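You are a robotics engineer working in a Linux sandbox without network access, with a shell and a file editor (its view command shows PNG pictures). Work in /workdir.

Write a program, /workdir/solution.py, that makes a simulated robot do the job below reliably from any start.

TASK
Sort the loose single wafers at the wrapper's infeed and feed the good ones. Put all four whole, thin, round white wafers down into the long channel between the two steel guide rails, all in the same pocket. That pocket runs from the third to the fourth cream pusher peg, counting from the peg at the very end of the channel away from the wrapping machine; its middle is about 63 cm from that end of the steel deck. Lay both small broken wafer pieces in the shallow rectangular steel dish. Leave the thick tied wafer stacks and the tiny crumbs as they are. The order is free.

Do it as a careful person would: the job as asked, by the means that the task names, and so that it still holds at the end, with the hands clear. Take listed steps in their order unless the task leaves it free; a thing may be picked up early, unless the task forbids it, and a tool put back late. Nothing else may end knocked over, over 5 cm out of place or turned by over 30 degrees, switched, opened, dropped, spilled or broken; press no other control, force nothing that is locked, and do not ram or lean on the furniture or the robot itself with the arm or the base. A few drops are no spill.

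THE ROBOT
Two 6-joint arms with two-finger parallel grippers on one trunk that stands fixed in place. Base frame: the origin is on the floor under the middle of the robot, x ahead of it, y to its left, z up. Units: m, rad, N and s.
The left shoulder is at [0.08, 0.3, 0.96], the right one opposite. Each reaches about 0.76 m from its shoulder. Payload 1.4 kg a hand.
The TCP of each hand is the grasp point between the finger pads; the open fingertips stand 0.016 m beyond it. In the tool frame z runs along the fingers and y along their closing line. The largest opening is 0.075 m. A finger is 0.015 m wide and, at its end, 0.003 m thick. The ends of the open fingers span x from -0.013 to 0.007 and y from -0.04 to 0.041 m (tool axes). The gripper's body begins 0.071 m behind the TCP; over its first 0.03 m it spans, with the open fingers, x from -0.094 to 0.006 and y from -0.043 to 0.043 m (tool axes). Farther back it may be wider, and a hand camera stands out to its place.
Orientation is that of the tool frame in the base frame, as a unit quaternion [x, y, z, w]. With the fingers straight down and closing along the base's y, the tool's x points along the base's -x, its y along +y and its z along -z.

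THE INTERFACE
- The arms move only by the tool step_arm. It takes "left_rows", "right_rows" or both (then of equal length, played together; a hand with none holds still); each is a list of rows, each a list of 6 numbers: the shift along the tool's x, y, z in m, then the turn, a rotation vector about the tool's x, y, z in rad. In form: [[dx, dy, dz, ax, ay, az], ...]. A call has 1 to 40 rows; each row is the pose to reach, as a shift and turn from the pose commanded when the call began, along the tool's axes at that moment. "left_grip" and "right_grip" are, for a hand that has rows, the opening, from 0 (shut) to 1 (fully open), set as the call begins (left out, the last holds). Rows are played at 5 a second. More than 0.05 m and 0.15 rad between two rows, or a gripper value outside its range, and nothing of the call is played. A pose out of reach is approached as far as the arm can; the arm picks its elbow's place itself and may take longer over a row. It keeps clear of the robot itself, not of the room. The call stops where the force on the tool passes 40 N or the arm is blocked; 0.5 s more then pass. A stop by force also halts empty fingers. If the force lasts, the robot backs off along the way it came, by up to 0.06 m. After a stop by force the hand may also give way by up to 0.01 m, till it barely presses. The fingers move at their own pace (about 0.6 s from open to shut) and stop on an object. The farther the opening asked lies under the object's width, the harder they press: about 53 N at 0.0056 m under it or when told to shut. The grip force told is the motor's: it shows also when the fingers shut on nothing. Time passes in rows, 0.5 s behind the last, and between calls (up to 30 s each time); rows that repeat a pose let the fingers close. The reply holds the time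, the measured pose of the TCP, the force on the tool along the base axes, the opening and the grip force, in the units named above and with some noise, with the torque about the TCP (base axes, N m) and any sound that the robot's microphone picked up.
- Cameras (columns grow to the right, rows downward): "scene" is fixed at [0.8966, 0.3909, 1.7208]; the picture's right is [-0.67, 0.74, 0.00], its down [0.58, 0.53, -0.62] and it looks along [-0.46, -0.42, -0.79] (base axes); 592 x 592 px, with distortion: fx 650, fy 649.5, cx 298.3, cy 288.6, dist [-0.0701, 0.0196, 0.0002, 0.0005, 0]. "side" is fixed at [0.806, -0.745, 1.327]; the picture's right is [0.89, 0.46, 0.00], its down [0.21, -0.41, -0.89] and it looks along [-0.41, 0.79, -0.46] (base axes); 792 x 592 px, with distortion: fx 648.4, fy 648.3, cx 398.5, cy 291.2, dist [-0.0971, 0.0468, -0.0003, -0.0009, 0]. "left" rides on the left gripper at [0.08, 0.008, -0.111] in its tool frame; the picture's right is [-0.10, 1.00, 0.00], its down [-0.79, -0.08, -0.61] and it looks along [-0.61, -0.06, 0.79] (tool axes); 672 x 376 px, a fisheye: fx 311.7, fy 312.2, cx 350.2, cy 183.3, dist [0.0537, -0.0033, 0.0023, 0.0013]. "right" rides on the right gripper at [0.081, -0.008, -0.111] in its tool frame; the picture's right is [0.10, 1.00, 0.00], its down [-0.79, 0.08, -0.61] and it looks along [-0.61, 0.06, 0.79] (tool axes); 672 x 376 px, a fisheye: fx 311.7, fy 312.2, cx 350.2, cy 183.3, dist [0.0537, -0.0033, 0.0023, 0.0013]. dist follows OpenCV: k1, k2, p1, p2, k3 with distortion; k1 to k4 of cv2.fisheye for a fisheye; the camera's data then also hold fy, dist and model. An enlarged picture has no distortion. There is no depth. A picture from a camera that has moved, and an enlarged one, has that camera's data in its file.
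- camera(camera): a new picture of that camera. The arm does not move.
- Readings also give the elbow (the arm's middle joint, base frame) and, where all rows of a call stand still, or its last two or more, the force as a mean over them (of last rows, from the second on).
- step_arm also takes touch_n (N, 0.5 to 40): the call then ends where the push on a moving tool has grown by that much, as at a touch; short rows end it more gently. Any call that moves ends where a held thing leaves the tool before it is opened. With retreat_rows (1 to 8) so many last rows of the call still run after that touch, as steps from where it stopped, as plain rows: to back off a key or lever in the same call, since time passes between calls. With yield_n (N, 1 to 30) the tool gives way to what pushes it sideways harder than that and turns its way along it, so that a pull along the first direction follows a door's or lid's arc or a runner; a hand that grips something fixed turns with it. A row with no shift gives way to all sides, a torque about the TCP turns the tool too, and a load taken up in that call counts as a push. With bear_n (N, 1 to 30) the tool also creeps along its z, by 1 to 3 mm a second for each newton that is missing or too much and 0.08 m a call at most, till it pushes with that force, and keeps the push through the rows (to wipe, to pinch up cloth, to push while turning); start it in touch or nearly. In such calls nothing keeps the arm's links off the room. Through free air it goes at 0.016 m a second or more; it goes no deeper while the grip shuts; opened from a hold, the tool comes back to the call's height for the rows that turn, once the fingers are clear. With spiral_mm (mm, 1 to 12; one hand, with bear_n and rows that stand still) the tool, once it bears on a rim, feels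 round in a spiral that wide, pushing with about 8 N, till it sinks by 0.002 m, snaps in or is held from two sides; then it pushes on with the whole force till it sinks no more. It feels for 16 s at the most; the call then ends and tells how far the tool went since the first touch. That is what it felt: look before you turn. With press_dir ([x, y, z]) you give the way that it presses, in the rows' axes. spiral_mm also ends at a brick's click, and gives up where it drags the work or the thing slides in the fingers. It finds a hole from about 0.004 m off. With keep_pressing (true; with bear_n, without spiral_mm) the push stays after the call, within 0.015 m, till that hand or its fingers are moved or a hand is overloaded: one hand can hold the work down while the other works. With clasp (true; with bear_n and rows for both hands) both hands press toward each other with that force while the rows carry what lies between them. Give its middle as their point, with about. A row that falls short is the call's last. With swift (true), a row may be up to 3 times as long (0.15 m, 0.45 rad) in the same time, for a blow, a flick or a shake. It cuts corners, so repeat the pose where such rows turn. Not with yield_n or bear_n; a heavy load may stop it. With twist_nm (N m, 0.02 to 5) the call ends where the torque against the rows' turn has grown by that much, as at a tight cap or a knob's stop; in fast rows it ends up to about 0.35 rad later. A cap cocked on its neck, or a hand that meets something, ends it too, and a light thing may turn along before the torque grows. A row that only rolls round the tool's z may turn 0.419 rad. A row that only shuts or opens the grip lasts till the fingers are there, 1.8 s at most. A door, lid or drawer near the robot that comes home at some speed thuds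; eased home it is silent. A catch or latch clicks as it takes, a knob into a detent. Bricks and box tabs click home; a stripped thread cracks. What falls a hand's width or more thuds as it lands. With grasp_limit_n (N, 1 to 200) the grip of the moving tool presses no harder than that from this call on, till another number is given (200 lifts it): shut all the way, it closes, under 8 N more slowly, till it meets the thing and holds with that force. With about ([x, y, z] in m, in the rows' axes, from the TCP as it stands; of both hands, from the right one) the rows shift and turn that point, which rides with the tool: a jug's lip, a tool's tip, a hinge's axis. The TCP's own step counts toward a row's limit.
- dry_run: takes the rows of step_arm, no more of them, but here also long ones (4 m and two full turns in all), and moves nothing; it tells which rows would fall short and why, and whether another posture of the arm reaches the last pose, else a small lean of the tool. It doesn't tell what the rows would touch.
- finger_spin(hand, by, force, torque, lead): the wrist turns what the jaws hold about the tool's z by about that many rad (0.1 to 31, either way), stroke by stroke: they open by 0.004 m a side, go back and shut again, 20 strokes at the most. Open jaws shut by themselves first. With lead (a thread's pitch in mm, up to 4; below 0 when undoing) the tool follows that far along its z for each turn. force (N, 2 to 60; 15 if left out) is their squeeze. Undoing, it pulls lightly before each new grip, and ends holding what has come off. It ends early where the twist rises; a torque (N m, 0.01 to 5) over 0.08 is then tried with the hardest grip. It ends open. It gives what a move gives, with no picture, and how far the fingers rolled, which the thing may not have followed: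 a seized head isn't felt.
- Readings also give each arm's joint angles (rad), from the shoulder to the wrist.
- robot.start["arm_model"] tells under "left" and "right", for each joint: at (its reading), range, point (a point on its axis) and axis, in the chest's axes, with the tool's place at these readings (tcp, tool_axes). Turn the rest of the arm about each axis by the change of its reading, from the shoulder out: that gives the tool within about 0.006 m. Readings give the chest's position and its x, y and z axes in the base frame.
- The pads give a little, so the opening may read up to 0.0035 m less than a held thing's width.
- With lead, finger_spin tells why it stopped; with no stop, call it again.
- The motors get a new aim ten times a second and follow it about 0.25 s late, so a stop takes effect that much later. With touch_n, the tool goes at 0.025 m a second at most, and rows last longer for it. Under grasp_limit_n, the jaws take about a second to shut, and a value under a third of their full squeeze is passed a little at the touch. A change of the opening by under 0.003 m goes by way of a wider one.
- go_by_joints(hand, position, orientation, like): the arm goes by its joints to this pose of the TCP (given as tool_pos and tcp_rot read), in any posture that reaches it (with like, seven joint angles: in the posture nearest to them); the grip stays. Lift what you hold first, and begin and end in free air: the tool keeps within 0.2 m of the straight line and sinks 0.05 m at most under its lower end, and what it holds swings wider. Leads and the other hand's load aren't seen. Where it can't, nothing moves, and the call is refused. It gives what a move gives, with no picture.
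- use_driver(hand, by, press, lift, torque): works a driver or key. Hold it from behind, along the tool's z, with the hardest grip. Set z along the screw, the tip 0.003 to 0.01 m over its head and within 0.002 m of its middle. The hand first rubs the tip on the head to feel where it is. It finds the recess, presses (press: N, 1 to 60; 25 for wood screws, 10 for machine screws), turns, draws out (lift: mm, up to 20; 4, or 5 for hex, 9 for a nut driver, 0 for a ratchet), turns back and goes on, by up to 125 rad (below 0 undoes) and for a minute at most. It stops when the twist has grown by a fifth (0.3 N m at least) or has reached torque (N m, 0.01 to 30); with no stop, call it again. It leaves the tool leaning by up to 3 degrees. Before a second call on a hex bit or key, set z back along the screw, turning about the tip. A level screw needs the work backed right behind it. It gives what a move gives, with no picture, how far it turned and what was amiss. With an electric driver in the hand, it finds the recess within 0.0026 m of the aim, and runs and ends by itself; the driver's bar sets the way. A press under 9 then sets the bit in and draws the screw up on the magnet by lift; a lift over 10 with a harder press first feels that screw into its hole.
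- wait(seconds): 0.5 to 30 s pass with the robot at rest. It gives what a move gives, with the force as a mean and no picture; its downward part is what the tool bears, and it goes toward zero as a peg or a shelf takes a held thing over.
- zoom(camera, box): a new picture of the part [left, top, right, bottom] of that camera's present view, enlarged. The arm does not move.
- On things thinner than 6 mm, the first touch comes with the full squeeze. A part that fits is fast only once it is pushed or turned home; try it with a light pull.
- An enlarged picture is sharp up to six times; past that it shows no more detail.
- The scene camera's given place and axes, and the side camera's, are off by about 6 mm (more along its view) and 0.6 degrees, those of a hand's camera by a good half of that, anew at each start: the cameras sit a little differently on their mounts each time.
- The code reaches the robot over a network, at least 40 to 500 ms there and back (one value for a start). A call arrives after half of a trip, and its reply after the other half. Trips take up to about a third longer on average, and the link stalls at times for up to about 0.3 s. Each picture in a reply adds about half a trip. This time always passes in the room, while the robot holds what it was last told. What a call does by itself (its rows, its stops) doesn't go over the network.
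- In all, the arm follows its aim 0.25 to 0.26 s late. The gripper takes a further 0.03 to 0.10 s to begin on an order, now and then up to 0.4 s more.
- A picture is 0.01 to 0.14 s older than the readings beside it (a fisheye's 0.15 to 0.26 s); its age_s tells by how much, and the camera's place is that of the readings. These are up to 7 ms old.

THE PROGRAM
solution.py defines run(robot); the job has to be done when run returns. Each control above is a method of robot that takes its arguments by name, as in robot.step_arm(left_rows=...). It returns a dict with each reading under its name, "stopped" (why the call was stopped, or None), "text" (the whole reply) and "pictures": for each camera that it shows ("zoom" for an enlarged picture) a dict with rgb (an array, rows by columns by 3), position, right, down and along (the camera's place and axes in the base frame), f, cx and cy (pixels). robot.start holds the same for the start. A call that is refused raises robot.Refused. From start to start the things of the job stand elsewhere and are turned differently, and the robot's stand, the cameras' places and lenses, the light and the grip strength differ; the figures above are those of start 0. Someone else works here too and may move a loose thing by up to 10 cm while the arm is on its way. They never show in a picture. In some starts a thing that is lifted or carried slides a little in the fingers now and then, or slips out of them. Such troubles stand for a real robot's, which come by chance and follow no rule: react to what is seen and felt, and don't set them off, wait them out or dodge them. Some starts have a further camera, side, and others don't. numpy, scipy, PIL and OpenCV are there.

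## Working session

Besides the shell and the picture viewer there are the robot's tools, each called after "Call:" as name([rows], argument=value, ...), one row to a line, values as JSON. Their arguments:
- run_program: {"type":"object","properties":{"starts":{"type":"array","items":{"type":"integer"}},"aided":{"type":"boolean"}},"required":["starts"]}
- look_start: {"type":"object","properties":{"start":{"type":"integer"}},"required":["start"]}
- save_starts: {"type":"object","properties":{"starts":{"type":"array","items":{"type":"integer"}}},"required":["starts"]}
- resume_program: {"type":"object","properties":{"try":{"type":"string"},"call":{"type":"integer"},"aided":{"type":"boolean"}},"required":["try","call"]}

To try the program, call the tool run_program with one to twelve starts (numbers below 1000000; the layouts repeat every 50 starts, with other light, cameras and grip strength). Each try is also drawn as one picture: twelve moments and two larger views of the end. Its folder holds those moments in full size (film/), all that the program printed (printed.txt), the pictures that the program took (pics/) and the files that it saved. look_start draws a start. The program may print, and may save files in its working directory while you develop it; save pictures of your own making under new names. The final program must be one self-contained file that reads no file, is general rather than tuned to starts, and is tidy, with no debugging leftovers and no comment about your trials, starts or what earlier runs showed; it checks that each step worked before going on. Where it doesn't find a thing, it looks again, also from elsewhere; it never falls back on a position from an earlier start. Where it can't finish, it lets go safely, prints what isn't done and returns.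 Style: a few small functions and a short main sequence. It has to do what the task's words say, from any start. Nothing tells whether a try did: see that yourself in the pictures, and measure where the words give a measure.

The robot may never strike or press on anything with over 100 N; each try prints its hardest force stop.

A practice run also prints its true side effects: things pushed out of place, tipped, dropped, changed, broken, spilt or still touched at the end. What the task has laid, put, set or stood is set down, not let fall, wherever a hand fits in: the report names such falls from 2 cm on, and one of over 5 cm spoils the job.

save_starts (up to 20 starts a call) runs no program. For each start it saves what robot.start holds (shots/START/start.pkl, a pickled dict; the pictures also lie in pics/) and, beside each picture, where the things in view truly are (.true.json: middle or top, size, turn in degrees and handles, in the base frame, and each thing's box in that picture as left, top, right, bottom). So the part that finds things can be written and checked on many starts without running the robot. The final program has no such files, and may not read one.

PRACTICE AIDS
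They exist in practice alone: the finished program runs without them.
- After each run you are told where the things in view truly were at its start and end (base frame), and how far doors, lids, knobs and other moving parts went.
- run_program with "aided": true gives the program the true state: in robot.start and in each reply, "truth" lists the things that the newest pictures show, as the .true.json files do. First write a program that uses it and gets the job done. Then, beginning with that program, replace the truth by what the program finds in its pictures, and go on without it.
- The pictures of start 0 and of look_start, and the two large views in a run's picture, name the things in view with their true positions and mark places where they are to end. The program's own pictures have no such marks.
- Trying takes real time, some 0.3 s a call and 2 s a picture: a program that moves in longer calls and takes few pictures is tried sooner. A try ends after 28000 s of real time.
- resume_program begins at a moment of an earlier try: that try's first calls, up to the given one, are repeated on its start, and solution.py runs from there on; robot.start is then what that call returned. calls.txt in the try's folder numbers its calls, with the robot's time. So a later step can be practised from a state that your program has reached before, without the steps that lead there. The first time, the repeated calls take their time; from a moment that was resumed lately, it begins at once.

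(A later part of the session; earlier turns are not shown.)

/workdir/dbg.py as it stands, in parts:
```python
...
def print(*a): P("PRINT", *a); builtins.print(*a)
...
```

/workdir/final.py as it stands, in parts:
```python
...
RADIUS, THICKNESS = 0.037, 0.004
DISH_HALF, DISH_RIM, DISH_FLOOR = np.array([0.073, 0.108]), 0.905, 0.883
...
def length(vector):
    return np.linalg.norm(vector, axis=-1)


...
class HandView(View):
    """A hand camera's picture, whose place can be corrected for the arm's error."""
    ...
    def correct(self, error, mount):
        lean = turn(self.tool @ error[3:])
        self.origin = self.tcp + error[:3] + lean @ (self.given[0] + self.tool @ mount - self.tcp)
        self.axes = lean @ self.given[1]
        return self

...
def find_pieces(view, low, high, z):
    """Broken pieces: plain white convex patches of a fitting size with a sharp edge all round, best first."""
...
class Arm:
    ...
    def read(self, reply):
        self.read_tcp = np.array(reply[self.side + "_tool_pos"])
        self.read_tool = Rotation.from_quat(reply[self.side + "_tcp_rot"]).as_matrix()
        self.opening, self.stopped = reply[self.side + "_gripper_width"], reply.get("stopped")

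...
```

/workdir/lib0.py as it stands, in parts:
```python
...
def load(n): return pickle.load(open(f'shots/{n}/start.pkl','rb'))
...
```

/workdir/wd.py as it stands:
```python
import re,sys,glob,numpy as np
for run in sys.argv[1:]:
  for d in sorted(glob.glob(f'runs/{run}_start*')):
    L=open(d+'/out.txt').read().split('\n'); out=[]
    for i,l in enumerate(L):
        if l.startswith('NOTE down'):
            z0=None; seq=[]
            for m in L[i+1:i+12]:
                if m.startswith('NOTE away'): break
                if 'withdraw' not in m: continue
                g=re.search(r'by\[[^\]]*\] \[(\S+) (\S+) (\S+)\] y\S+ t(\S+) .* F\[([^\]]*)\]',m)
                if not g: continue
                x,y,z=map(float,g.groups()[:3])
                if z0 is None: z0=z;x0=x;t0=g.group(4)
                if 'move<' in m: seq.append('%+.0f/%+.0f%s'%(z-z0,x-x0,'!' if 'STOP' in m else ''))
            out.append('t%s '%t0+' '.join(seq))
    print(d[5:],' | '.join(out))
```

Call:
run_program(starts=[126,150,112,104,78,51,52,53], aided=true)

```text
start 126: the program ran to its end; ended at 498 s after 300 calls; force stops 0; side effects: single sago wafer was let fall 2 cm into its place; picture: runs/041_start126/film.png
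truly, at the start (base frame, m): broken wafer middle [0.542, 0.031, 0.882], turned -72.0 degrees; wafer dish top [0.555, 0.28, 0.883], turned 90.0 degrees; broken wafer middle [0.552, 0.098, 0.882], turned 96.0 degrees; single sago wafer middle [0.555, -0.04, 0.882], turned 90.0 degrees; tail feed pocket top [0.75, -0.073, 0.88], turned 90.0 degrees; single sago wafer middle [0.555, -0.13, 0.882], turned 90.0 degrees; single sago wafer middle [0.555, -0.22, 0.882], turned 90.0 degrees; single sago wafer middle [0.555, -0.31, 0.882], turned 90.0 degrees; steel wafer dish middle [0.555, 0.28, 0.892], turned 90.0 degrees; medium tied wafer stack middle [0.55, 0.6, 0.917], turned 90.0 degrees; wafer crumb middle [0.652, 0.062, 0.926], turned 95.0 degrees; fanned tied wafer stack middle [0.75, 0.304, 0.916], turned 90.0 degrees; chain pusher middle [0.75, 0.25, 0.882], slid to -0.0 (shut -0.104, open 0.004); chain carrier middle [0.746, 0.25, 0.794], slid to 0.0 (shut -0.89, open 1.223); chain carrier middle [0.746, -0.277, 0.794], slid to 0.0 (shut -0.363, open 1.749); chain pusher middle [0.75, -0.395, 0.882], slid to -0.0 (shut -0.104, open 0.004)
truly, at the end (base frame, m): broken wafer middle [0.556, 0.23, 0.886], turned -97.0 degrees; wafer dish top [0.557, 0.283, 0.883], turned 90.0 degrees; broken wafer middle [0.541, 0.3, 0.886], turned 65.0 degrees; single sago wafer middle [0.753, -0.124, 0.887], turned 82.0 degrees; tail feed pocket top [0.75, -0.073, 0.88], turned 90.0 degrees; single sago wafer middle [0.748, -0.119, 0.882], turned 84.0 degrees; single sago wafer middle [0.751, -0.124, 0.891], turned 81.0 degrees; single sago wafer middle [0.751, -0.124, 0.896], turned 88.0 degrees; steel wafer dish middle [0.557, 0.283, 0.892], turned 90.0 degrees; medium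 tied wafer stack middle [0.55, 0.6, 0.917], turned 90.0 degrees; wafer crumb middle [0.652, 0.062, 0.926], turned 95.0 degrees; fanned tied wafer stack middle [0.75, 0.304, 0.916], turned 90.0 degrees; chain pusher middle [0.75, -0.395, 0.882], slid to -0.0 (shut -0.104, open 0.004); chain pusher middle [0.75, 0.25, 0.882], slid to -0.0 (shut -0.104, open 0.004); chain pusher middle [0.75, -0.18, 0.882], slid to -0.0 (shut -0.104, open 0.004); chain pusher middle [0.75, 0.465, 0.882], slid to -0.0 (shut -0.104, open 0.004)
truly, parts that move: chain pusher slides from -104 (shut) to 4 (open) mm: -0 at the start, -0 to -0 on the way, -0 at the end; chain carrier slides from -890 (shut) to 1223 (open) mm: 0 at the start, 0 to 0 on the way, 0 at the end; chain carrier slides from -363 (shut) to 1749 (open) mm: 0 at the start, 0 to 0 on the way, 0 at the end; chain carrier slides from -793 (shut) to 1320 (open) mm: 0 at the start, 0 to 0 on the way, 0 at the end; chain carrier slides from -675 (shut) to 1438 (open) mm: 0 at the start, 0 to 0 on the way, 0 at the end; chain pusher slides from -4 (shut) to 104 (open) mm: -0 at the start, -0 to -0 on the way, -0 at the end; chain carrier slides from -578 (shut) to 1534 (open) mm: 0 at the start, 0 to 0 on the way, 0 at the end; sliding guide rail slides from 0 (shut) to 30 (open) mm: 0 at the start, 0 to 0 on the way, 0 at the end
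Done: the whole wafers lie in the pocket and the broken pieces in the dish.

start 150: the program ran to its end; ended at 462 s after 286 calls; force stops 0; side effects: none; picture: runs/041_start150/film.png
truly, at the start (base frame, m): broken wafer middle [0.553, 0.063, 0.882], turned 90.0 degrees; wafer dish top [0.555, 0.299, 0.883], turned 90.0 degrees; broken wafer middle [0.567, 0.147, 0.882], turned -131.0 degrees; single sago wafer middle [0.555, -0.021, 0.882], turned 90.0 degrees; tail feed pocket top [0.75, -0.073, 0.88], turned 90.0 degrees; single sago wafer middle [0.555, -0.111, 0.882], turned 90.0 degrees; single sago wafer middle [0.555, -0.201, 0.882], turned 90.0 degrees; single sago wafer middle [0.557, -0.31, 0.882], turned 130.0 degrees; steel wafer dish middle [0.555, 0.299, 0.892], turned 90.0 degrees; medium tied wafer stack middle [0.55, 0.6, 0.917], turned 90.0 degrees; fanned tied wafer stack middle [0.75, 0.304, 0.916], turned 90.0 degrees; chain pusher middle [0.75, 0.25, 0.882], slid to -0.0 (shut -0.104, open 0.004); chain carrier middle [0.746, -0.277, 0.794], slid to 0.0 (shut -0.363, open 1.749); chain pusher middle [0.75, -0.395, 0.882], slid to -0.0 (shut -0.104, open 0.004); chain carrier middle [0.745, 0.368, 0.794], slid to 0.0 (shut -1.008, open 1.104); chain carrier middle [0.746, -0.395, 0.794], slid to 0.0 (shut -0.244, open 1.868)
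truly, at the end (base frame, m): broken wafer middle [0.544, 0.265, 0.886], turned 87.0 degrees; wafer dish top [0.555, 0.299, 0.883], turned 90.0 degrees; broken wafer middle [0.562, 0.334, 0.886], turned -129.0 degrees; single sago wafer middle [0.746, -0.117, 0.891], turned 78.0 degrees; tail feed pocket top [0.75, -0.073, 0.88], turned 90.0 degrees; single sago wafer middle [0.747, -0.117, 0.882], turned 81.0 degrees; single sago wafer middle [0.753, -0.116, 0.887], turned 82.0 degrees; single sago wafer middle [0.746, -0.118, 0.896], turned 134.0 degrees; steel wafer dish middle [0.555, 0.299, 0.892], turned 90.0 degrees; medium tied wafer stack middle [0.55, 0.6, 0.917], turned 90.0 degrees; fanned tied wafer stack middle [0.75, 0.304, 0.916], turned 90.0 degrees; chain pusher middle [0.75, -0.395, 0.882], slid to -0.0 (shut -0.104, open 0.004); chain pusher middle [0.75, 0.25, 0.882], slid to -0.0 (shut -0.104, open 0.004); chain pusher middle [0.75, -0.18, 0.882], slid to -0.0 (shut -0.104, open 0.004); chain pusher middle [0.75, 0.465, 0.882], slid to -0.0 (shut -0.104, open 0.004)
truly, parts that move: chain pusher slides from -104 (shut) to 4 (open) mm: -0 at the start, -0 to -0 on the way, -0 at the end; chain carrier slides from -363 (shut) to 1749 (open) mm: 0 at the start, 0 to 0 on the way, 0 at the end; chain carrier slides from -1008 (shut) to 1104 (open) mm: 0 at the start, 0 to 0 on the way, 0 at the end; chain carrier slides from -244 (shut) to 1868 (open) mm: 0 at the start, 0 to 0 on the way, 0 at the end; chain pusher slides from -4 (shut) to 104 (open) mm: -0 at the start, -0 to -0 on the way, -0 at the end; chain carrier slides from -793 (shut) to 1320 (open) mm: 0 at the start, 0 to 0 on the way, 0 at the end; chain carrier slides from -460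 (shut) to 1653 (open) mm: 0 at the start, 0 to 0 on the way, 0 at the end; chain carrier slides from -675 (shut) to 1438 (open) mm: 0 at the start, 0 to 0 on the way, 0 at the end
Done: the whole wafers lie in the pocket and the broken pieces in the dish.

start 112: the program ran to its end; ended at 485 s after 297 calls; force stops 0; side effects: single sago wafer was let fall 4 cm into its place; single sago wafer was let fall 4 cm into its place; single sago wafer was let fall 3 cm into its place; picture: runs/041_start112/film.png
truly, at the start (base frame, m): broken wafer middle [0.553, 0.062, 0.882], turned 90.0 degrees; wafer dish top [0.555, 0.298, 0.883], turned 90.0 degrees; broken wafer middle [0.558, 0.149, 0.882], turned -178.0 degrees; single sago wafer middle [0.555, -0.022, 0.882], turned 90.0 degrees; tail feed pocket top [0.75, -0.073, 0.88], turned 90.0 degrees; single sago wafer middle [0.555, -0.112, 0.882], turned 90.0 degrees; single sago wafer middle [0.555, -0.202, 0.882], turned 90.0 degrees; single sago wafer middle [0.541, -0.312, 0.882], turned -132.0 degrees; steel wafer dish middle [0.555, 0.298, 0.892], turned 90.0 degrees; medium tied wafer stack middle [0.55, 0.6, 0.917], turned 90.0 degrees; fanned tied wafer stack middle [0.75, 0.304, 0.916], turned 90.0 degrees; chain pusher middle [0.75, 0.25, 0.882], slid to -0.0 (shut -0.104, open 0.004); chain carrier middle [0.746, -0.277, 0.794], slid to 0.0 (shut -0.363, open 1.749); chain pusher middle [0.75, -0.395, 0.882], slid to -0.0 (shut -0.104, open 0.004); chain carrier middle [0.746, 0.25, 0.794], slid to 0.0 (shut -0.89, open 1.223); chain pusher middle [0.75, -0.277, 0.782], slid to -0.0 (shut -0.004, open 0.104)
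truly, at the end (base frame, m): broken wafer middle [0.544, 0.26, 0.886], turned 89.0 degrees; wafer dish top [0.555, 0.298, 0.883], turned 90.0 degrees; broken wafer middle [0.53, 0.328, 0.886], turned -168.0 degrees; single sago wafer middle [0.748, -0.118, 0.891], turned 88.0 degrees; tail feed pocket top [0.75, -0.073, 0.88], turned 90.0 degrees; single sago wafer middle [0.753, -0.124, 0.882], turned 92.0 degrees; single sago wafer middle [0.747, -0.116, 0.887], turned 94.0 degrees; single sago wafer middle [0.75, -0.12, 0.896], turned -127.0 degrees; steel wafer dish middle [0.555, 0.298, 0.892], turned 90.0 degrees; medium tied wafer stack middle [0.55, 0.6, 0.917], turned 90.0 degrees; fanned tied wafer stack middle [0.75, 0.304, 0.916], turned 90.0 degrees; chain pusher middle [0.75, -0.395, 0.882], slid to -0.0 (shut -0.104, open 0.004); chain pusher middle [0.75, 0.25, 0.882], slid to -0.0 (shut -0.104, open 0.004); chain pusher middle [0.75, -0.18, 0.882], slid to -0.0 (shut -0.104, open 0.004); chain pusher middle [0.75, 0.465, 0.882], slid to -0.0 (shut -0.104, open 0.004); chain carrier middle [0.746, -0.277, 0.794], slid to 0.0 (shut -0.363, open 1.749)
truly, parts that move: chain pusher slides from -104 (shut) to 4 (open) mm: -0 at the start, -0 to -0 on the way, -0 at the end; chain carrier slides from -363 (shut) to 1749 (open) mm: 0 at the start, 0 to 0 on the way, 0 at the end; chain carrier slides from -890 (shut) to 1223 (open) mm: 0 at the start, 0 to 0 on the way, 0 at the end; chain pusher slides from -4 (shut) to 104 (open) mm: -0 at the start, -0 to -0 on the way, -0 at the end; chain carrier slides from -1008 (shut) to 1104 (open) mm: 0 at the start, 0 to 0 on the way, 0 at the end; chain carrier slides from -793 (shut) to 1320 (open) mm: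 0 at the start, 0 to 0 on the way, 0 at the end; chain carrier slides from -460 (shut) to 1653 (open) mm: 0 at the start, 0 to 0 on the way, 0 at the end; chain carrier slides from -675 (shut) to 1438 (open) mm: 0 at the start, 0 to 0 on the way, 0 at the end
A wafer was missed: it is no longer there.
Done: the whole wafers lie in the pocket and the broken pieces in the dish.

start 104: the program ran to its end; ended at 498 s after 313 calls; force stops 0; side effects: none; picture: runs/041_start104/film.png
truly, at the start (base frame, m): broken wafer middle [0.553, 0.06, 0.882], turned 90.0 degrees; wafer dish top [0.555, 0.296, 0.883], turned 90.0 degrees; broken wafer middle [0.578, 0.134, 0.882], turned -98.0 degrees; single sago wafer middle [0.56, -0.021, 0.882], turned -178.0 degrees; tail feed pocket top [0.75, -0.073, 0.88], turned 90.0 degrees; single sago wafer middle [0.555, -0.114, 0.882], turned 90.0 degrees; single sago wafer middle [0.555, -0.204, 0.882], turned 90.0 degrees; single sago wafer middle [0.555, -0.294, 0.882], turned 90.0 degrees; steel wafer dish middle [0.555, 0.296, 0.892], turned 90.0 degrees; medium tied wafer stack middle [0.55, 0.6, 0.917], turned 90.0 degrees; fanned tied wafer stack middle [0.75, 0.304, 0.916], turned 90.0 degrees; chain pusher middle [0.75, 0.25, 0.882], slid to -0.0 (shut -0.104, open 0.004); chain carrier middle [0.746, -0.277, 0.794], slid to 0.0 (shut -0.363, open 1.749); chain carrier middle [0.746, 0.25, 0.794], slid to 0.0 (shut -0.89, open 1.223); chain pusher middle [0.75, -0.395, 0.882], slid to -0.0 (shut -0.104, open 0.004); chain carrier middle [0.745, 0.368, 0.794], slid to 0.0 (shut -1.008, open 1.104)
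truly, at the end (base frame, m): broken wafer middle [0.539, 0.252, 0.886], turned 88.0 degrees; wafer dish top [0.557, 0.299, 0.883], turned 90.0 degrees; broken wafer middle [0.567, 0.32, 0.886], turned -114.0 degrees; single sago wafer middle [0.753, -0.114, 0.887], turned 167.0 degrees; tail feed pocket top [0.75, -0.073, 0.88], turned 90.0 degrees; single sago wafer middle [0.748, -0.117, 0.882], turned 80.0 degrees; single sago wafer middle [0.747, -0.12, 0.891], turned 80.0 degrees; single sago wafer middle [0.749, -0.116, 0.896], turned 90.0 degrees; steel wafer dish middle [0.557, 0.299, 0.892], turned 90.0 degrees; medium tied wafer stack middle [0.55, 0.6, 0.917], turned 90.0 degrees; fanned tied wafer stack middle [0.75, 0.304, 0.916], turned 90.0 degrees; chain pusher middle [0.75, 0.25, 0.882], slid to -0.0 (shut -0.104, open 0.004); chain pusher middle [0.75, -0.395, 0.882], slid to -0.0 (shut -0.104, open 0.004); chain pusher middle [0.75, -0.18, 0.882], slid to -0.0 (shut -0.104, open 0.004); chain pusher middle [0.75, 0.465, 0.882], slid to -0.0 (shut -0.104, open 0.004)
truly, parts that move: chain pusher slides from -104 (shut) to 4 (open) mm: -0 at the start, -0 to -0 on the way, -0 at the end; chain carrier slides from -363 (shut) to 1749 (open) mm: 0 at the start, 0 to 0 on the way, 0 at the end; chain carrier slides from -890 (shut) to 1223 (open) mm: 0 at the start, 0 to 0 on the way, 0 at the end; chain carrier slides from -1008 (shut) to 1104 (open) mm: 0 at the start, 0 to 0 on the way, 0 at the end; chain pusher slides from -4 (shut) to 104 (open) mm: -0 at the start, -0 to -0 on the way, -0 at the end; chain carrier slides from -793 (shut) to 1320 (open) mm: 0 at the start, 0 to 0 on the way, 0 at the end; chain carrier slides from -460 (shut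) to 1653 (open) mm: 0 at the start, 0 to 0 on the way, 0 at the end; chain carrier slides from -675 (shut) to 1438 (open) mm: 0 at the start, 0 to 0 on the way, 0 at the end
A wafer was missed: it is no longer there.
Done: the whole wafers lie in the pocket and the broken pieces in the dish.

start 78: the program ran to its end; ended at 596 s after 393 calls; force stops 0; side effects: single sago wafer was let fall 3 cm into its place; picture: runs/041_start78/film.png
truly, at the start (base frame, m): broken wafer middle [0.552, 0.146, 0.882], turned 83.0 degrees; wafer dish top [0.555, 0.37, 0.883], turned 90.0 degrees; broken wafer middle [0.572, 0.207, 0.882], turned 33.0 degrees; single sago wafer middle [0.545, 0.061, 0.882], turned -101.0 degrees; tail feed pocket top [0.75, 0.027, 0.88], turned 90.0 degrees; single sago wafer middle [0.555, -0.04, 0.882], turned 90.0 degrees; single sago wafer middle [0.555, -0.13, 0.882], turned 90.0 degrees; single sago wafer middle [0.555, -0.22, 0.882], turned 90.0 degrees; steel wafer dish middle [0.555, 0.37, 0.892], turned 90.0 degrees; chain pusher middle [0.75, -0.295, 0.882], slid to -0.0 (shut -0.104, open 0.004); chain pusher middle [0.75, 0.35, 0.882], slid to -0.0 (shut -0.104, open 0.004); chain carrier middle [0.746, -0.295, 0.794], slid to 0.0 (shut -0.244, open 1.868); chain carrier middle [0.745, 0.253, 0.794], slid to 0.0 (shut -0.793, open 1.32); fanned tied wafer stack middle [0.75, 0.404, 0.916], turned 90.0 degrees; chain pusher middle [0.75, 0.253, 0.782], slid to -0.0 (shut -0.004, open 0.104); chain pusher middle [0.75, -0.392, 0.782], slid to -0.0 (shut -0.004, open 0.104)
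truly, at the end (base frame, m): broken wafer middle [0.545, 0.333, 0.886], turned 94.0 degrees; wafer dish top [0.555, 0.373, 0.883], turned 90.0 degrees; broken wafer middle [0.555, 0.405, 0.886], turned 47.0 degrees; single sago wafer middle [0.75, 0.071, 0.882], turned -96.0 degrees; tail feed pocket top [0.75, 0.027, 0.88], turned 90.0 degrees; single sago wafer middle [0.747, 0.077, 0.887], turned 101.0 degrees; single sago wafer middle [0.749, 0.069, 0.896], turned 110.0 degrees; single sago wafer middle [0.75, 0.069, 0.891], turned 98.0 degrees; steel wafer dish middle [0.555, 0.373, 0.892], turned 90.0 degrees; fanned tied wafer stack middle [0.75, 0.404, 0.916], turned 90.0 degrees; chain pusher middle [0.75, -0.295, 0.882], slid to -0.0 (shut -0.104, open 0.004); chain pusher middle [0.75, 0.35, 0.882], slid to -0.0 (shut -0.104, open 0.004); chain pusher middle [0.75, 0.135, 0.882], slid to -0.0 (shut -0.104, open 0.004)
truly, parts that move: chain pusher slides from -104 (shut) to 4 (open) mm: -0 at the start, -0 to -0 on the way, -0 at the end; chain carrier slides from -244 (shut) to 1868 (open) mm: 0 at the start, 0 to 0 on the way, 0 at the end; chain carrier slides from -793 (shut) to 1320 (open) mm: 0 at the start, 0 to 0 on the way, 0 at the end; chain pusher slides from -4 (shut) to 104 (open) mm: -0 at the start, -0 to -0 on the way, -0 at the end; chain carrier slides from -1008 (shut) to 1104 (open) mm: 0 at the start, 0 to 0 on the way, 0 at the end; chain carrier slides from -675 (shut) to 1438 (open) mm: 0 at the start, 0 to 0 on the way, 0 at the end; chain carrier slides from -363 (shut) to 1749 (open) mm: 0 at the start, 0 to 0 on the way, 0 at the end; chain carrier slides from -578 (shut) to 1534 (open) mm: 0 at the start, 0 to 0 on the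 way, 0 at the end
A wafer was missed: it is no longer there.
Done: the whole wafers lie in the pocket and the broken pieces in the dish.

start 51: the program ran to its end; ended at 489 s after 260 calls; force stops 0; side effects: none; picture: runs/041_start51/film.png
truly, at the start (base frame, m): broken wafer middle [0.453, 0.044, 0.882], turned 90.0 degrees; wafer dish top [0.44, 0.307, 0.883], turned 80.0 degrees; broken wafer middle [0.473, 0.106, 0.882], turned 29.0 degrees; single sago wafer middle [0.474, -0.028, 0.882], turned 168.0 degrees; tail feed pocket top [0.65, -0.073, 0.88], turned 90.0 degrees; single sago wafer middle [0.455, -0.13, 0.882], turned 90.0 degrees; single sago wafer middle [0.455, -0.22, 0.882], turned 90.0 degrees; single sago wafer middle [0.45, -0.323, 0.882], turned -134.0 degrees; steel wafer dish middle [0.44, 0.307, 0.892], turned 80.0 degrees; medium tied wafer stack middle [0.45, 0.6, 0.917], turned 90.0 degrees; fanned tied wafer stack middle [0.65, 0.304, 0.916], turned 90.0 degrees; chain pusher middle [0.65, 0.25, 0.882], slid to -0.0 (shut -0.104, open 0.004); chain carrier middle [0.646, -0.277, 0.794], slid to 0.0 (shut -0.363, open 1.749); chain pusher middle [0.65, -0.395, 0.882], slid to -0.0 (shut -0.104, open 0.004); chain pusher middle [0.65, -0.277, 0.782], slid to -0.0 (shut -0.004, open 0.104); chain carrier middle [0.646, 0.25, 0.794], slid to 0.0 (shut -0.89, open 1.223)
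truly, at the end (base frame, m): broken wafer middle [0.422, 0.28, 0.886], turned 94.0 degrees; wafer dish top [0.44, 0.306, 0.883], turned 80.0 degrees; broken wafer middle [0.444, 0.35, 0.886], turned 45.0 degrees; single sago wafer middle [0.653, -0.069, 0.882], turned 153.0 degrees; tail feed pocket top [0.65, -0.073, 0.88], turned 90.0 degrees; single sago wafer middle [0.647, -0.07, 0.887], turned 79.0 degrees; single sago wafer middle [0.649, -0.073, 0.891], turned 79.0 degrees; single sago wafer middle [0.648, -0.073, 0.896], turned -135.0 degrees; steel wafer dish middle [0.44, 0.306, 0.892], turned 80.0 degrees; medium tied wafer stack middle [0.45, 0.6, 0.917], turned 90.0 degrees; wafer crumb middle [0.552, 0.062, 0.926], turned 95.0 degrees; fanned tied wafer stack middle [0.65, 0.304, 0.916], turned 90.0 degrees; chain pusher middle [0.65, -0.395, 0.882], slid to -0.0 (shut -0.104, open 0.004); chain pusher middle [0.65, 0.25, 0.882], slid to -0.0 (shut -0.104, open 0.004); chain pusher middle [0.65, -0.18, 0.882], slid to -0.0 (shut -0.104, open 0.004); chain pusher middle [0.65, 0.465, 0.882], slid to -0.0 (shut -0.104, open 0.004)
truly, parts that move: chain pusher slides from -104 (shut) to 4 (open) mm: -0 at the start, -0 to -0 on the way, -0 at the end; chain carrier slides from -363 (shut) to 1749 (open) mm: 0 at the start, 0 to 0 on the way, 0 at the end; chain pusher slides from -4 (shut) to 104 (open) mm: -0 at the start, -0 to -0 on the way, -0 at the end; chain carrier slides from -890 (shut) to 1223 (open) mm: 0 at the start, 0 to 0 on the way, 0 at the end; chain carrier slides from -1008 (shut) to 1104 (open) mm: 0 at the start, 0 to 0 on the way, 0 at the end; chain carrier slides from -793 (shut) to 1320 (open) mm: 0 at the start, 0 to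 0 on the way, 0 at the end; chain carrier slides from -460 (shut) to 1653 (open) mm: 0 at the start, 0 to 0 on the way, 0 at the end; chain carrier slides from -675 (shut) to 1438 (open) mm: 0 at the start, 0 to 0 on the way, 0 at the end
Done: the whole wafers lie in the pocket and the broken pieces in the dish.

start 52: the program ran to its end; ended at 435 s after 290 calls; force stops 0; side effects: none; picture: runs/041_start52/film.png
truly, at the start (base frame, m): broken wafer middle [0.453, -0.006, 0.882], turned 90.0 degrees; wafer dish top [0.437, 0.212, 0.883], turned -93.0 degrees; broken wafer middle [0.452, 0.057, 0.882], turned 90.0 degrees; single sago wafer middle [0.465, -0.078, 0.882], turned 99.0 degrees; tail feed pocket top [0.65, -0.123, 0.88], turned 90.0 degrees; single sago wafer middle [0.455, -0.18, 0.882], turned 90.0 degrees; single sago wafer middle [0.455, -0.27, 0.882], turned 90.0 degrees; single sago wafer middle [0.468, -0.371, 0.882], turned -25.0 degrees; steel wafer dish middle [0.437, 0.212, 0.892], turned -93.0 degrees; medium tied wafer stack middle [0.45, 0.55, 0.917], turned 90.0 degrees; chain pusher middle [0.65, -0.23, 0.882], slid to -0.0 (shut -0.104, open 0.004); fanned tied wafer stack middle [0.65, 0.254, 0.916], turned 90.0 degrees; chain pusher middle [0.65, 0.2, 0.882], slid to -0.0 (shut -0.104, open 0.004); chain pusher middle [0.65, 0.415, 0.882], slid to -0.0 (shut -0.104, open 0.004); chain pusher middle [0.65, -0.445, 0.882], slid to -0.0 (shut -0.104, open 0.004); long tied wafer stack middle [0.65, 0.467, 0.916], turned 90.0 degrees
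truly, at the end (base frame, m): broken wafer middle [0.428, 0.182, 0.886], turned 79.0 degrees; wafer dish top [0.437, 0.211, 0.883], turned -93.0 degrees; broken wafer middle [0.441, 0.254, 0.886], turned 53.0 degrees; single sago wafer middle [0.653, -0.117, 0.882], turned 82.0 degrees; tail feed pocket top [0.65, -0.123, 0.88], turned 90.0 degrees; single sago wafer middle [0.646, -0.123, 0.887], turned 80.0 degrees; single sago wafer middle [0.648, -0.122, 0.891], turned 88.0 degrees; single sago wafer middle [0.647, -0.121, 0.896], turned -20.0 degrees; steel wafer dish middle [0.437, 0.211, 0.892], turned -93.0 degrees; medium tied wafer stack middle [0.45, 0.55, 0.917], turned 90.0 degrees; fanned tied wafer stack middle [0.65, 0.254, 0.916], turned 90.0 degrees; chain pusher middle [0.65, -0.23, 0.882], slid to -0.0 (shut -0.104, open 0.004); chain pusher middle [0.65, 0.2, 0.882], slid to -0.0 (shut -0.104, open 0.004); chain pusher middle [0.65, 0.415, 0.882], slid to -0.0 (shut -0.104, open 0.004); long tied wafer stack middle [0.65, 0.467, 0.916], turned 90.0 degrees; chain pusher middle [0.65, -0.445, 0.882], slid to -0.0 (shut -0.104, open 0.004)
truly, parts that move: chain pusher slides from -104 (shut) to 4 (open) mm: -0 at the start, -0 to -0 on the way, -0 at the end; sliding guide rail slides from 0 (shut) to 30 (open) mm: 0 at the start, 0 to 0 on the way, 0 at the end; chain pusher slides from -95 (shut) to 13 (open) mm: -0 at the start, -0 to -0 on the way, -0 at the end
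Done: the whole wafers lie in the pocket and the broken pieces in the dish.

start 53: the program ran to its end; ended at 569 s after 312 calls; force stops 0; side effects: none; picture: runs/041_start53/film.png
truly, at the start (base frame, m): broken wafer middle [0.445, 0.062, 0.882], turned -41.0 degrees; wafer dish top [0.455, 0.294, 0.883], turned 90.0 degrees; broken wafer middle [0.461, 0.141, 0.882], turned -35.0 degrees; single sago wafer middle [0.455, -0.026, 0.882], turned 90.0 degrees; tail feed pocket top [0.65, -0.073, 0.88], turned 90.0 degrees; single sago wafer middle [0.455, -0.116, 0.882], turned 90.0 degrees; single sago wafer middle [0.455, -0.206, 0.882], turned 90.0 degrees; single sago wafer middle [0.446, -0.322, 0.882], turned -35.0 degrees; steel wafer dish middle [0.455, 0.294, 0.892], turned 90.0 degrees; medium tied wafer stack middle [0.45, 0.6, 0.917], turned 90.0 degrees; fanned tied wafer stack middle [0.65, 0.304, 0.916], turned 90.0 degrees; chain pusher middle [0.65, 0.25, 0.882], slid to -0.0 (shut -0.104, open 0.004); chain carrier middle [0.646, -0.277, 0.794], slid to 0.0 (shut -0.363, open 1.749); chain pusher middle [0.65, -0.395, 0.882], slid to -0.0 (shut -0.104, open 0.004); chain carrier middle [0.646, 0.368, 0.794], slid to 0.0 (shut -1.008, open 1.104); chain carrier middle [0.646, -0.395, 0.794], slid to 0.0 (shut -0.244, open 1.868)
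truly, at the end (base frame, m): broken wafer middle [0.473, 0.266, 0.886], turned 3.0 degrees; wafer dish top [0.456, 0.297, 0.883], turned 90.0 degrees; broken wafer middle [0.463, 0.337, 0.886], turned 19.0 degrees; single sago wafer middle [0.648, -0.072, 0.887], turned 80.0 degrees; tail feed pocket top [0.65, -0.073, 0.88], turned 90.0 degrees; single sago wafer middle [0.647, -0.073, 0.882], turned 77.0 degrees; single sago wafer middle [0.646, -0.073, 0.891], turned 81.0 degrees; single sago wafer middle [0.648, -0.074, 0.896], turned -37.0 degrees; steel wafer dish middle [0.456, 0.297, 0.892], turned 90.0 degrees; medium tied wafer stack middle [0.45, 0.6, 0.917], turned 90.0 degrees; fanned tied wafer stack middle [0.65, 0.304, 0.916], turned 90.0 degrees; chain pusher middle [0.65, 0.25, 0.882], slid to -0.0 (shut -0.104, open 0.004); chain pusher middle [0.65, -0.395, 0.882], slid to -0.0 (shut -0.104, open 0.004); chain pusher middle [0.65, -0.18, 0.882], slid to -0.0 (shut -0.104, open 0.004); chain pusher middle [0.65, 0.465, 0.882], slid to -0.0 (shut -0.104, open 0.004); long tied wafer stack middle [0.65, 0.517, 0.916], turned 90.0 degrees
truly, parts that move: chain pusher slides from -104 (shut) to 4 (open) mm: -0 at the start, -0 to -0 on the way, -0 at the end; chain carrier slides from -363 (shut) to 1749 (open) mm: 0 at the start, 0 to 0 on the way, 0 at the end; chain carrier slides from -1008 (shut) to 1104 (open) mm: 0 at the start, 0 to 0 on the way, 0 at the end; chain carrier slides from -244 (shut) to 1868 (open) mm: 0 at the start, 0 to 0 on the way, 0 at the end; chain pusher slides from -4 (shut) to 104 (open) mm: -0 at the start, -0 to -0 on the way, -0 at the end; chain carrier slides from -793 (shut) to 1320 (open) mm: 0 at the start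, 0 to 0 on the way, 0 at the end; chain carrier slides from -460 (shut) to 1653 (open) mm: 0 at the start, 0 to 0 on the way, 0 at the end; chain carrier slides from -675 (shut) to 1438 (open) mm: 0 at the start, 0 to 0 on the way, 0 at the end
A wafer was missed: it is no longer there.
Done: the whole wafers lie in the pocket and the broken pieces in the dish.
```

```bash
cd /workdir; python3 sm.py 041; python3 wd.py 041; for s in 112 104 78 53; do echo == $s; grep -B6 "PRINT A wafer" runs/041_start$s/out.txt | cut -c1-190; done
```

```text
041_start104 312 L31.5 L31.9 <103 grip<withdraw DISH[2.0 3.0 0.0]> pk[2.1 -1.6] e[-2.2 1.7]>[-0.4 3.7] p-1.2 right [-8.0 -45.0 26.9] [ 0. 62.] L72.1 D(-6,-44,28 t32) F.92 <185 wafer: it is no longer there.> L72.4 D(-4,-43,30 t33) F.98 L72.2 D(-10,-46,30 t35) F.94 L72.7 D(-8,-45,30 t29) F1.00 F1.00 <312 Done>
041_start112 296 L32.1 L32.2 pk[1.9 -1.6] e[-5.7 9.2]>[-6.9 22.7] p-5.0 right [-14.0 -45.0 40.5] [18. 67.] L72.3 D(-22,-51,44 t69) F.97 L72.5 D(-22,-50,46 t70) F.95 L72.3 D(-17,-51,55 t55) F1.00 <240 wafer: it is no longer there.> L72.3 D(-22,-48,47 t68) F.95 F.95 <296 Done>
041_start126 299 L31.4 L31.7 <100 grip<withdraw DISH[2.0 3.0 0.0]> pk[1.5 -2.6] e[-3.2 5.4]>[-3.1 13.3] p-3.7 right [-14.0 -45.0 34.9] [ 3. 65.] L72.2 D(-14,-48,36 t48) F.92 L72.8 D(-23,-51,38 t65) F.92 L72.9 D(-15,-48,37 t52) F.96 L72.5 D(-16,-48,39 t50) F.98 F.98 <299 Done>
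041_start150 285 L30.7 L31.9 pk[-1.0 -1.4] e[-1.6 2.0]>[-2.1 -1.6] p0.1 right [-8.0 -45.0 25.4] [ 0. 60.] L72.3 D(-7,-44,26 t34) F.92 L72.3 D(-4,-44,27 t30) F.96 L72.4 D(-1,-43,25 t24) F.96 L72.4 D(-10,-46,33 t37) F.98 F.98 <285 Done>
041_start51 259 L31.2 L31.8 pk[-2.1 5.7] e[0.4 -1.4]>[-0.5 -6.0] p0.7 right [-8.0 0.0 21.2] [ 0. 55.] L72.3 D(-5,1,24 t30) F.98 L72.4 D(-5,2,22 t27) F1.00 L72.1 D(-5,1,23 t23) F1.00 L72.2 D(-6,1,27 t23) F1.00 F1.00 <259 Done>
041_start52 289 L30.9 L31.8 pk[-1.4 5.6] e[1.3 -2.3]>[0.7 -9.5] p2.5 right [-8.0 0.0 21.2] [ 0. 55.] L71.9 D(-4,3,28 t31) F1.00 L72.5 D(-5,1,24 t30) F.94 L72.7 D(-6,0,24 t25) F1.00 L72.9 D(-5,1,25 t20) F1.00 F1.00 <289 Done>
041_start53 311 L32.1 <53 grip<withdraw DISH[1.0 3.0 0.0]> L32.5 pk[-0.4 -1.1] e[-0.1 4.5]>[-3.4 4.9] p-1.3 right [-8.0 0.0 21.2] [ 0. 55.] L72.3 D(-6,-1,23 t30) F.98 L72.0 D(-1,1,27 t31) F1.00 L72.5 D(-4,-1,24 t21) F.96 <256 wafer: it is no longer there.> L73.0 D(-5,-1,25 t17) F1.00 F1.00 <311 Done>
041_start78 392 L31.1 <35 grip<withdraw DISH[0.0 3.0 0.0]> L31.6 pk[-3.0 -0.7] e[-2.3 3.1]>[-4.9 -0.4] p-0.1 left [-8.0 45.0 30.6] [-9. 63.] L73.0 D(-5,45,31 t38) F.92 L72.6 D(-7,46,32 t31) F.90 L71.9 <213 wafer: it is no longer there.> L72.1 L72.8 D(-4,44,31 t32) F1.00 L72.9 L72.4 D(-5,43,34 t32) F1.00 F1.00 <392 Done>
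041_start104 t64 +29/+9 +36/+14 +42/+15 | t63 +17/+10 +51/+17 | t64 +33/+9 +37/+15 | t64 +25/+6 +40/+14
041_start112 t68 +4/+3 +25/+14 | t68 +12/+7 +20/+13 +29/+15 | t68 +2/+3 +12/+11 +30/+16 | t69 +6/+5 +16/+12 +28/+15
041_start126 t67 +16/+6 +32/+15 | t64 +2/+1 +22/+12 +39/+16 | t67 +22/+8 +32/+13 | t67 +19/+6 +32/+15
041_start150 t62 +34/+9 +46/+15 | t62 +36/+9 +49/+15 | t63 +34/+9 +41/+14 | t61 +26/+7 +30/+15 +39/+15
041_start51 t57 +49/+8 | t58 +44/+7 +50/+14 | t57 +40/+8 +51/+16 | t56 +39/+6 +49/+15
041_start52 t56 +47/+11 | t57 +45/+9 | t57 +39/+4 +50/+15 | t57 +32/+4 +48/+15
041_start53 t56 +50/+8 | t56 +49/+9 | t57 +40/+6 +46/+12 | t57 +37/+4 +36/+13 +45/+14
041_start78 t65 +31/+9 +46/+14 | t65 +37/+11 | t65 +33/+9 +42/+15 | t66 +38/+11
== 112
235 r move<lay_wafer by[-167 2 3] [578.5 -122.8 948.9] y18 t67 r-0.3 w75.1 F[-2 -2 -3]   
NOTE away s[-2.0 -50.0 11.0] t0 s[2.0 -51.0 2.0] t0 s[-4.0 -47.0 7.0] t0 tip [578.5 -122.8 948.9] w75.1
FLAT 1.00
237 r move<hover by[-63 -193 -4] [509.5 -309.7 942.7] y-1 t27 r0.8 w75.1 F[-5 0 -1]   
238 r move<hover by[-4 -4 -14] [506.7 -312.6 932.3] y-1 t25 r0.3 w75.1 F[0 1 1]   
240 LOOK r hover<pick_wafer err[-6.3 5.6 10.5] [-0.6 -5.9  1.5] mount[-4.2 2.1 2.7] seen [560.3 -260.6] (3.0s)
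PRINT A wafer was missed: it is no longer there.
== 104
FLAT 0.92
180 r move<hover by[-51 -89 -26] [518.7 -206.3 936.2] y5 t26 r0.4 w75.1 F[-5 -1 -1]   
182 LOOK r hover<pick_wafer err[-1.2 2.2 3.5] [ 0.3 -1.1 -3. ] mount[-0.3 -1.8 3.3] seen [555.6 -293.5] [555.2 -203.7] [560.0 -21.9] (4.3s)
183 r move<pick by[12 0 -41] [533.8 -204.7 891.1] y6 t31 r0.1 w75.1 F[4 2 1]   
184 r move<pick by[-1 -1 5] [532.1 -205.8 892.3] y6 t31 r-0.2 w75.1 F[4 1 0]   
185 r feel<pick by[0 0 0] [535.1 -205.4 880.6] y6 t33 r-0.2 w75.0 F[1 1 5]   
PRINT A wafer was missed: it is no longer there.
== 78
207 r move<rise_to by[-15 -300 -5] [390.2 -299.7 1059.2] y-0 t20 r-0.1 w75.0 F[3 0 2]   
208 l move<hover by[112 -276 -135] [496.7 23.2 932.6] y-16 t25 r-1.1 w74.9 F[-4 3 -2]   
210 LOOK l hover<pick_wafer err[-2.2 1.7 1.3] [-0.2  0.3 -1.2] mount[4.5 -1.2 -3.9] seen [551.6 -220.0] [533.7 17.6] (2.7s)
211 l move<pick by[12 1 -39] [511.9 25.3 884.4] y-15 t32 r0.2 w74.9 F[6 -3 0]   
212 l move<pick by[0 -2 12] [511.0 24.1 893.4] y-15 t32 r0.1 w74.9 F[0 0 -2]   
213 l feel<pick by[0 0 0] [513.4 22.8 882.6] y-15 t33 r0.1 w74.8 F[6 -4 5]   
PRINT A wafer was missed: it is no longer there.
== 53
251 r move<withdraw by[8 -1 12] [657.9 -74.7 948.5] y-0 t54 r-0.2 w75.0 F[-6 -2 -2] s[-11.9 0.7 -57.5] t0  
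252 r move<lay_wafer by[-179 1 6] [483.9 -76.8 951.5] y1 t54 r-0.2 w75.0 F[4 2 1]   
NOTE away s[-4.0 1.0 7.0] t0 s[-3.0 0.0 2.0] t0 s[-4.0 -1.0 11.0] t0 tip [483.9 -76.8 951.5] w75.0
FLAT 0.96
254 r move<hover by[-68 -245 -19] [404.4 -319.2 928.7] y-2 t27 r0.0 w75.0 F[-4 1 -1]   
256 LOOK r hover<pick_wafer err[-3.0 0.5 4.1] [ 0.5 -0.7 -1.5] mount[-3.9 3.9 9.0] seen [434.8 -396.4] (3.5s)
PRINT A wafer was missed: it is no longer there.
```

```bash
cd /workdir; grep -ho "DISH\[[^]]*\]" runs/*/out.txt | python3 -c "
import sys,re,numpy as np
v=np.array([list(map(float,l[5:-2].split())) for l in sys.stdin]); n=np.linalg.norm(v,axis=1); print(len(v), np.sort(n)[-6:])"
cat > tD.py <<'E'
import pickle,sys,glob,numpy as np
from multiprocessing import Pool
exec(open('final.py').read())
def one(d):
    out=[]
    try: L=pickle.load(open(d+'/log.pkl','rb'))['log']
    except Exception: return out
    for e in L:
        if e['cam']!='left' or 'overlook' not in e['where'] or not e.get('truth'): continue
        T=e['truth']; dish=[t for t in T if t['name']=='steel wafer dish']
        if not dish: continue
        c=np.array(dish[0]['centre'])
        ins=[np.array(t['centre']) for t in T if t['name']=='broken wafer' and t['centre'][2]>0.884 and abs(t['centre'][1]-c[1])<0.1]
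        v=HandView(e['pic'],e['p'],e['R']).correct(e['error'],e['mount'])
        f=find_pieces(v,c[:2]-[0.075,0.11],c[:2]+[0.075,0.11],DISH_FLOOR+THICKNESS)
        hit=[any(length((m-p)[:2])<0.025 for m,_ in f) for p in ins]
        fp=sum(all(length((m-p)[:2])>=0.025 for p in ins) for m,_ in f)
        out.append((d[5:],e['tag'],len(ins),sum(hit),fp,round(1e3*(e['p'][1]-c[1]))))
    return out
ds=[d for r in sys.argv[1:] for d in sorted(glob.glob(f'runs/{r}_start*'))]
R=[x for o in Pool(8).map(one,ds) for x in o]
A=np.array([r[2:5] for r in R]); print(len(R),A.sum(0)); print([r for r in R if r[2]!=r[3] or r[4]])
E
nproc; python3 tD.py 041 038 037 036 035 034
```

```text
29 [ 3.60555128  3.60555128  4.12310563  5.09901951  5.38516481 66.18912297]
2
0 0.0
[]
```

```bash
cd /workdir; grep -H "DISH\[" runs/*/out.txt | grep -E "DISH\[[^]]*[0-9][0-9]\.0" | cut -c1-250; python3 - <<'E'
import pickle
L=pickle.load(open('runs/041_start53/log.pkl','rb'))['log']
for e in L[:22]: print(e['tag'],e['where'],e['cam'],[t['name'] for t in e['truth'] or [] if 'dish' in t['name'] or 'broken' in t['name']])
E
```

```text
runs/030_start9/out.txt:37 l move<set_down by[21 207 5] [558.1 329.4 930.5] y1 t22 r-0.6 w30.8 F[-4 0 -1] b[4.9 0.6 -1.5] t3  ['DISH[5.0 66.0 0.0]']
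5 look<look right ['broken wafer', 'wafer dish', 'broken wafer', 'steel wafer dish']
8 look<look right ['broken wafer', 'wafer dish', 'broken wafer', 'steel wafer dish']
12 look<look left ['broken wafer', 'wafer dish', 'broken wafer', 'steel wafer dish']
15 look<look left ['broken wafer', 'wafer dish', 'broken wafer', 'steel wafer dish']
18 look<look left ['broken wafer', 'wafer dish', 'broken wafer', 'steel wafer dish']
21 look<look left ['broken wafer', 'wafer dish', 'broken wafer', 'steel wafer dish']
29 pick<bin_piece left ['broken wafer', 'wafer dish', 'broken wafer', 'steel wafer dish']
39 pick<bin_piece left ['broken wafer', 'wafer dish', 'broken wafer', 'steel wafer dish']
44 pick<bin_piece left ['broken wafer', 'wafer dish', 'broken wafer', 'steel wafer dish']
59 look<look left ['broken wafer', 'wafer dish', 'broken wafer', 'steel wafer dish']
62 look<look left ['broken wafer', 'wafer dish', 'broken wafer', 'steel wafer dish']
65 look<look left ['broken wafer', 'wafer dish', 'broken wafer', 'steel wafer dish']
72 pick<bin_piece left ['broken wafer', 'wafer dish', 'broken wafer', 'steel wafer dish']
86 pick<bin_piece left ['broken wafer', 'wafer dish', 'broken wafer', 'steel wafer dish']
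103 pick<bin_piece left ['broken wafer', 'wafer dish', 'broken wafer', 'steel wafer dish']
117 look<look left ['broken wafer', 'wafer dish', 'broken wafer', 'steel wafer dish']
121 look<look right ['broken wafer', 'wafer dish', 'broken wafer', 'steel wafer dish']
139 look<look right ['broken wafer', 'wafer dish', 'broken wafer', 'steel wafer dish']
144 pick<pick_wafer right ['broken wafer', 'wafer dish', 'broken wafer', 'steel wafer dish']
156 pick<pick_wafer right ['broken wafer', 'wafer dish', 'broken wafer', 'steel wafer dish']
173away lies_flat scene ['broken wafer', 'wafer dish', 'broken wafer', 'steel wafer dish']
176 look<look right ['broken wafer', 'wafer dish', 'broken wafer', 'steel wafer dish']
```

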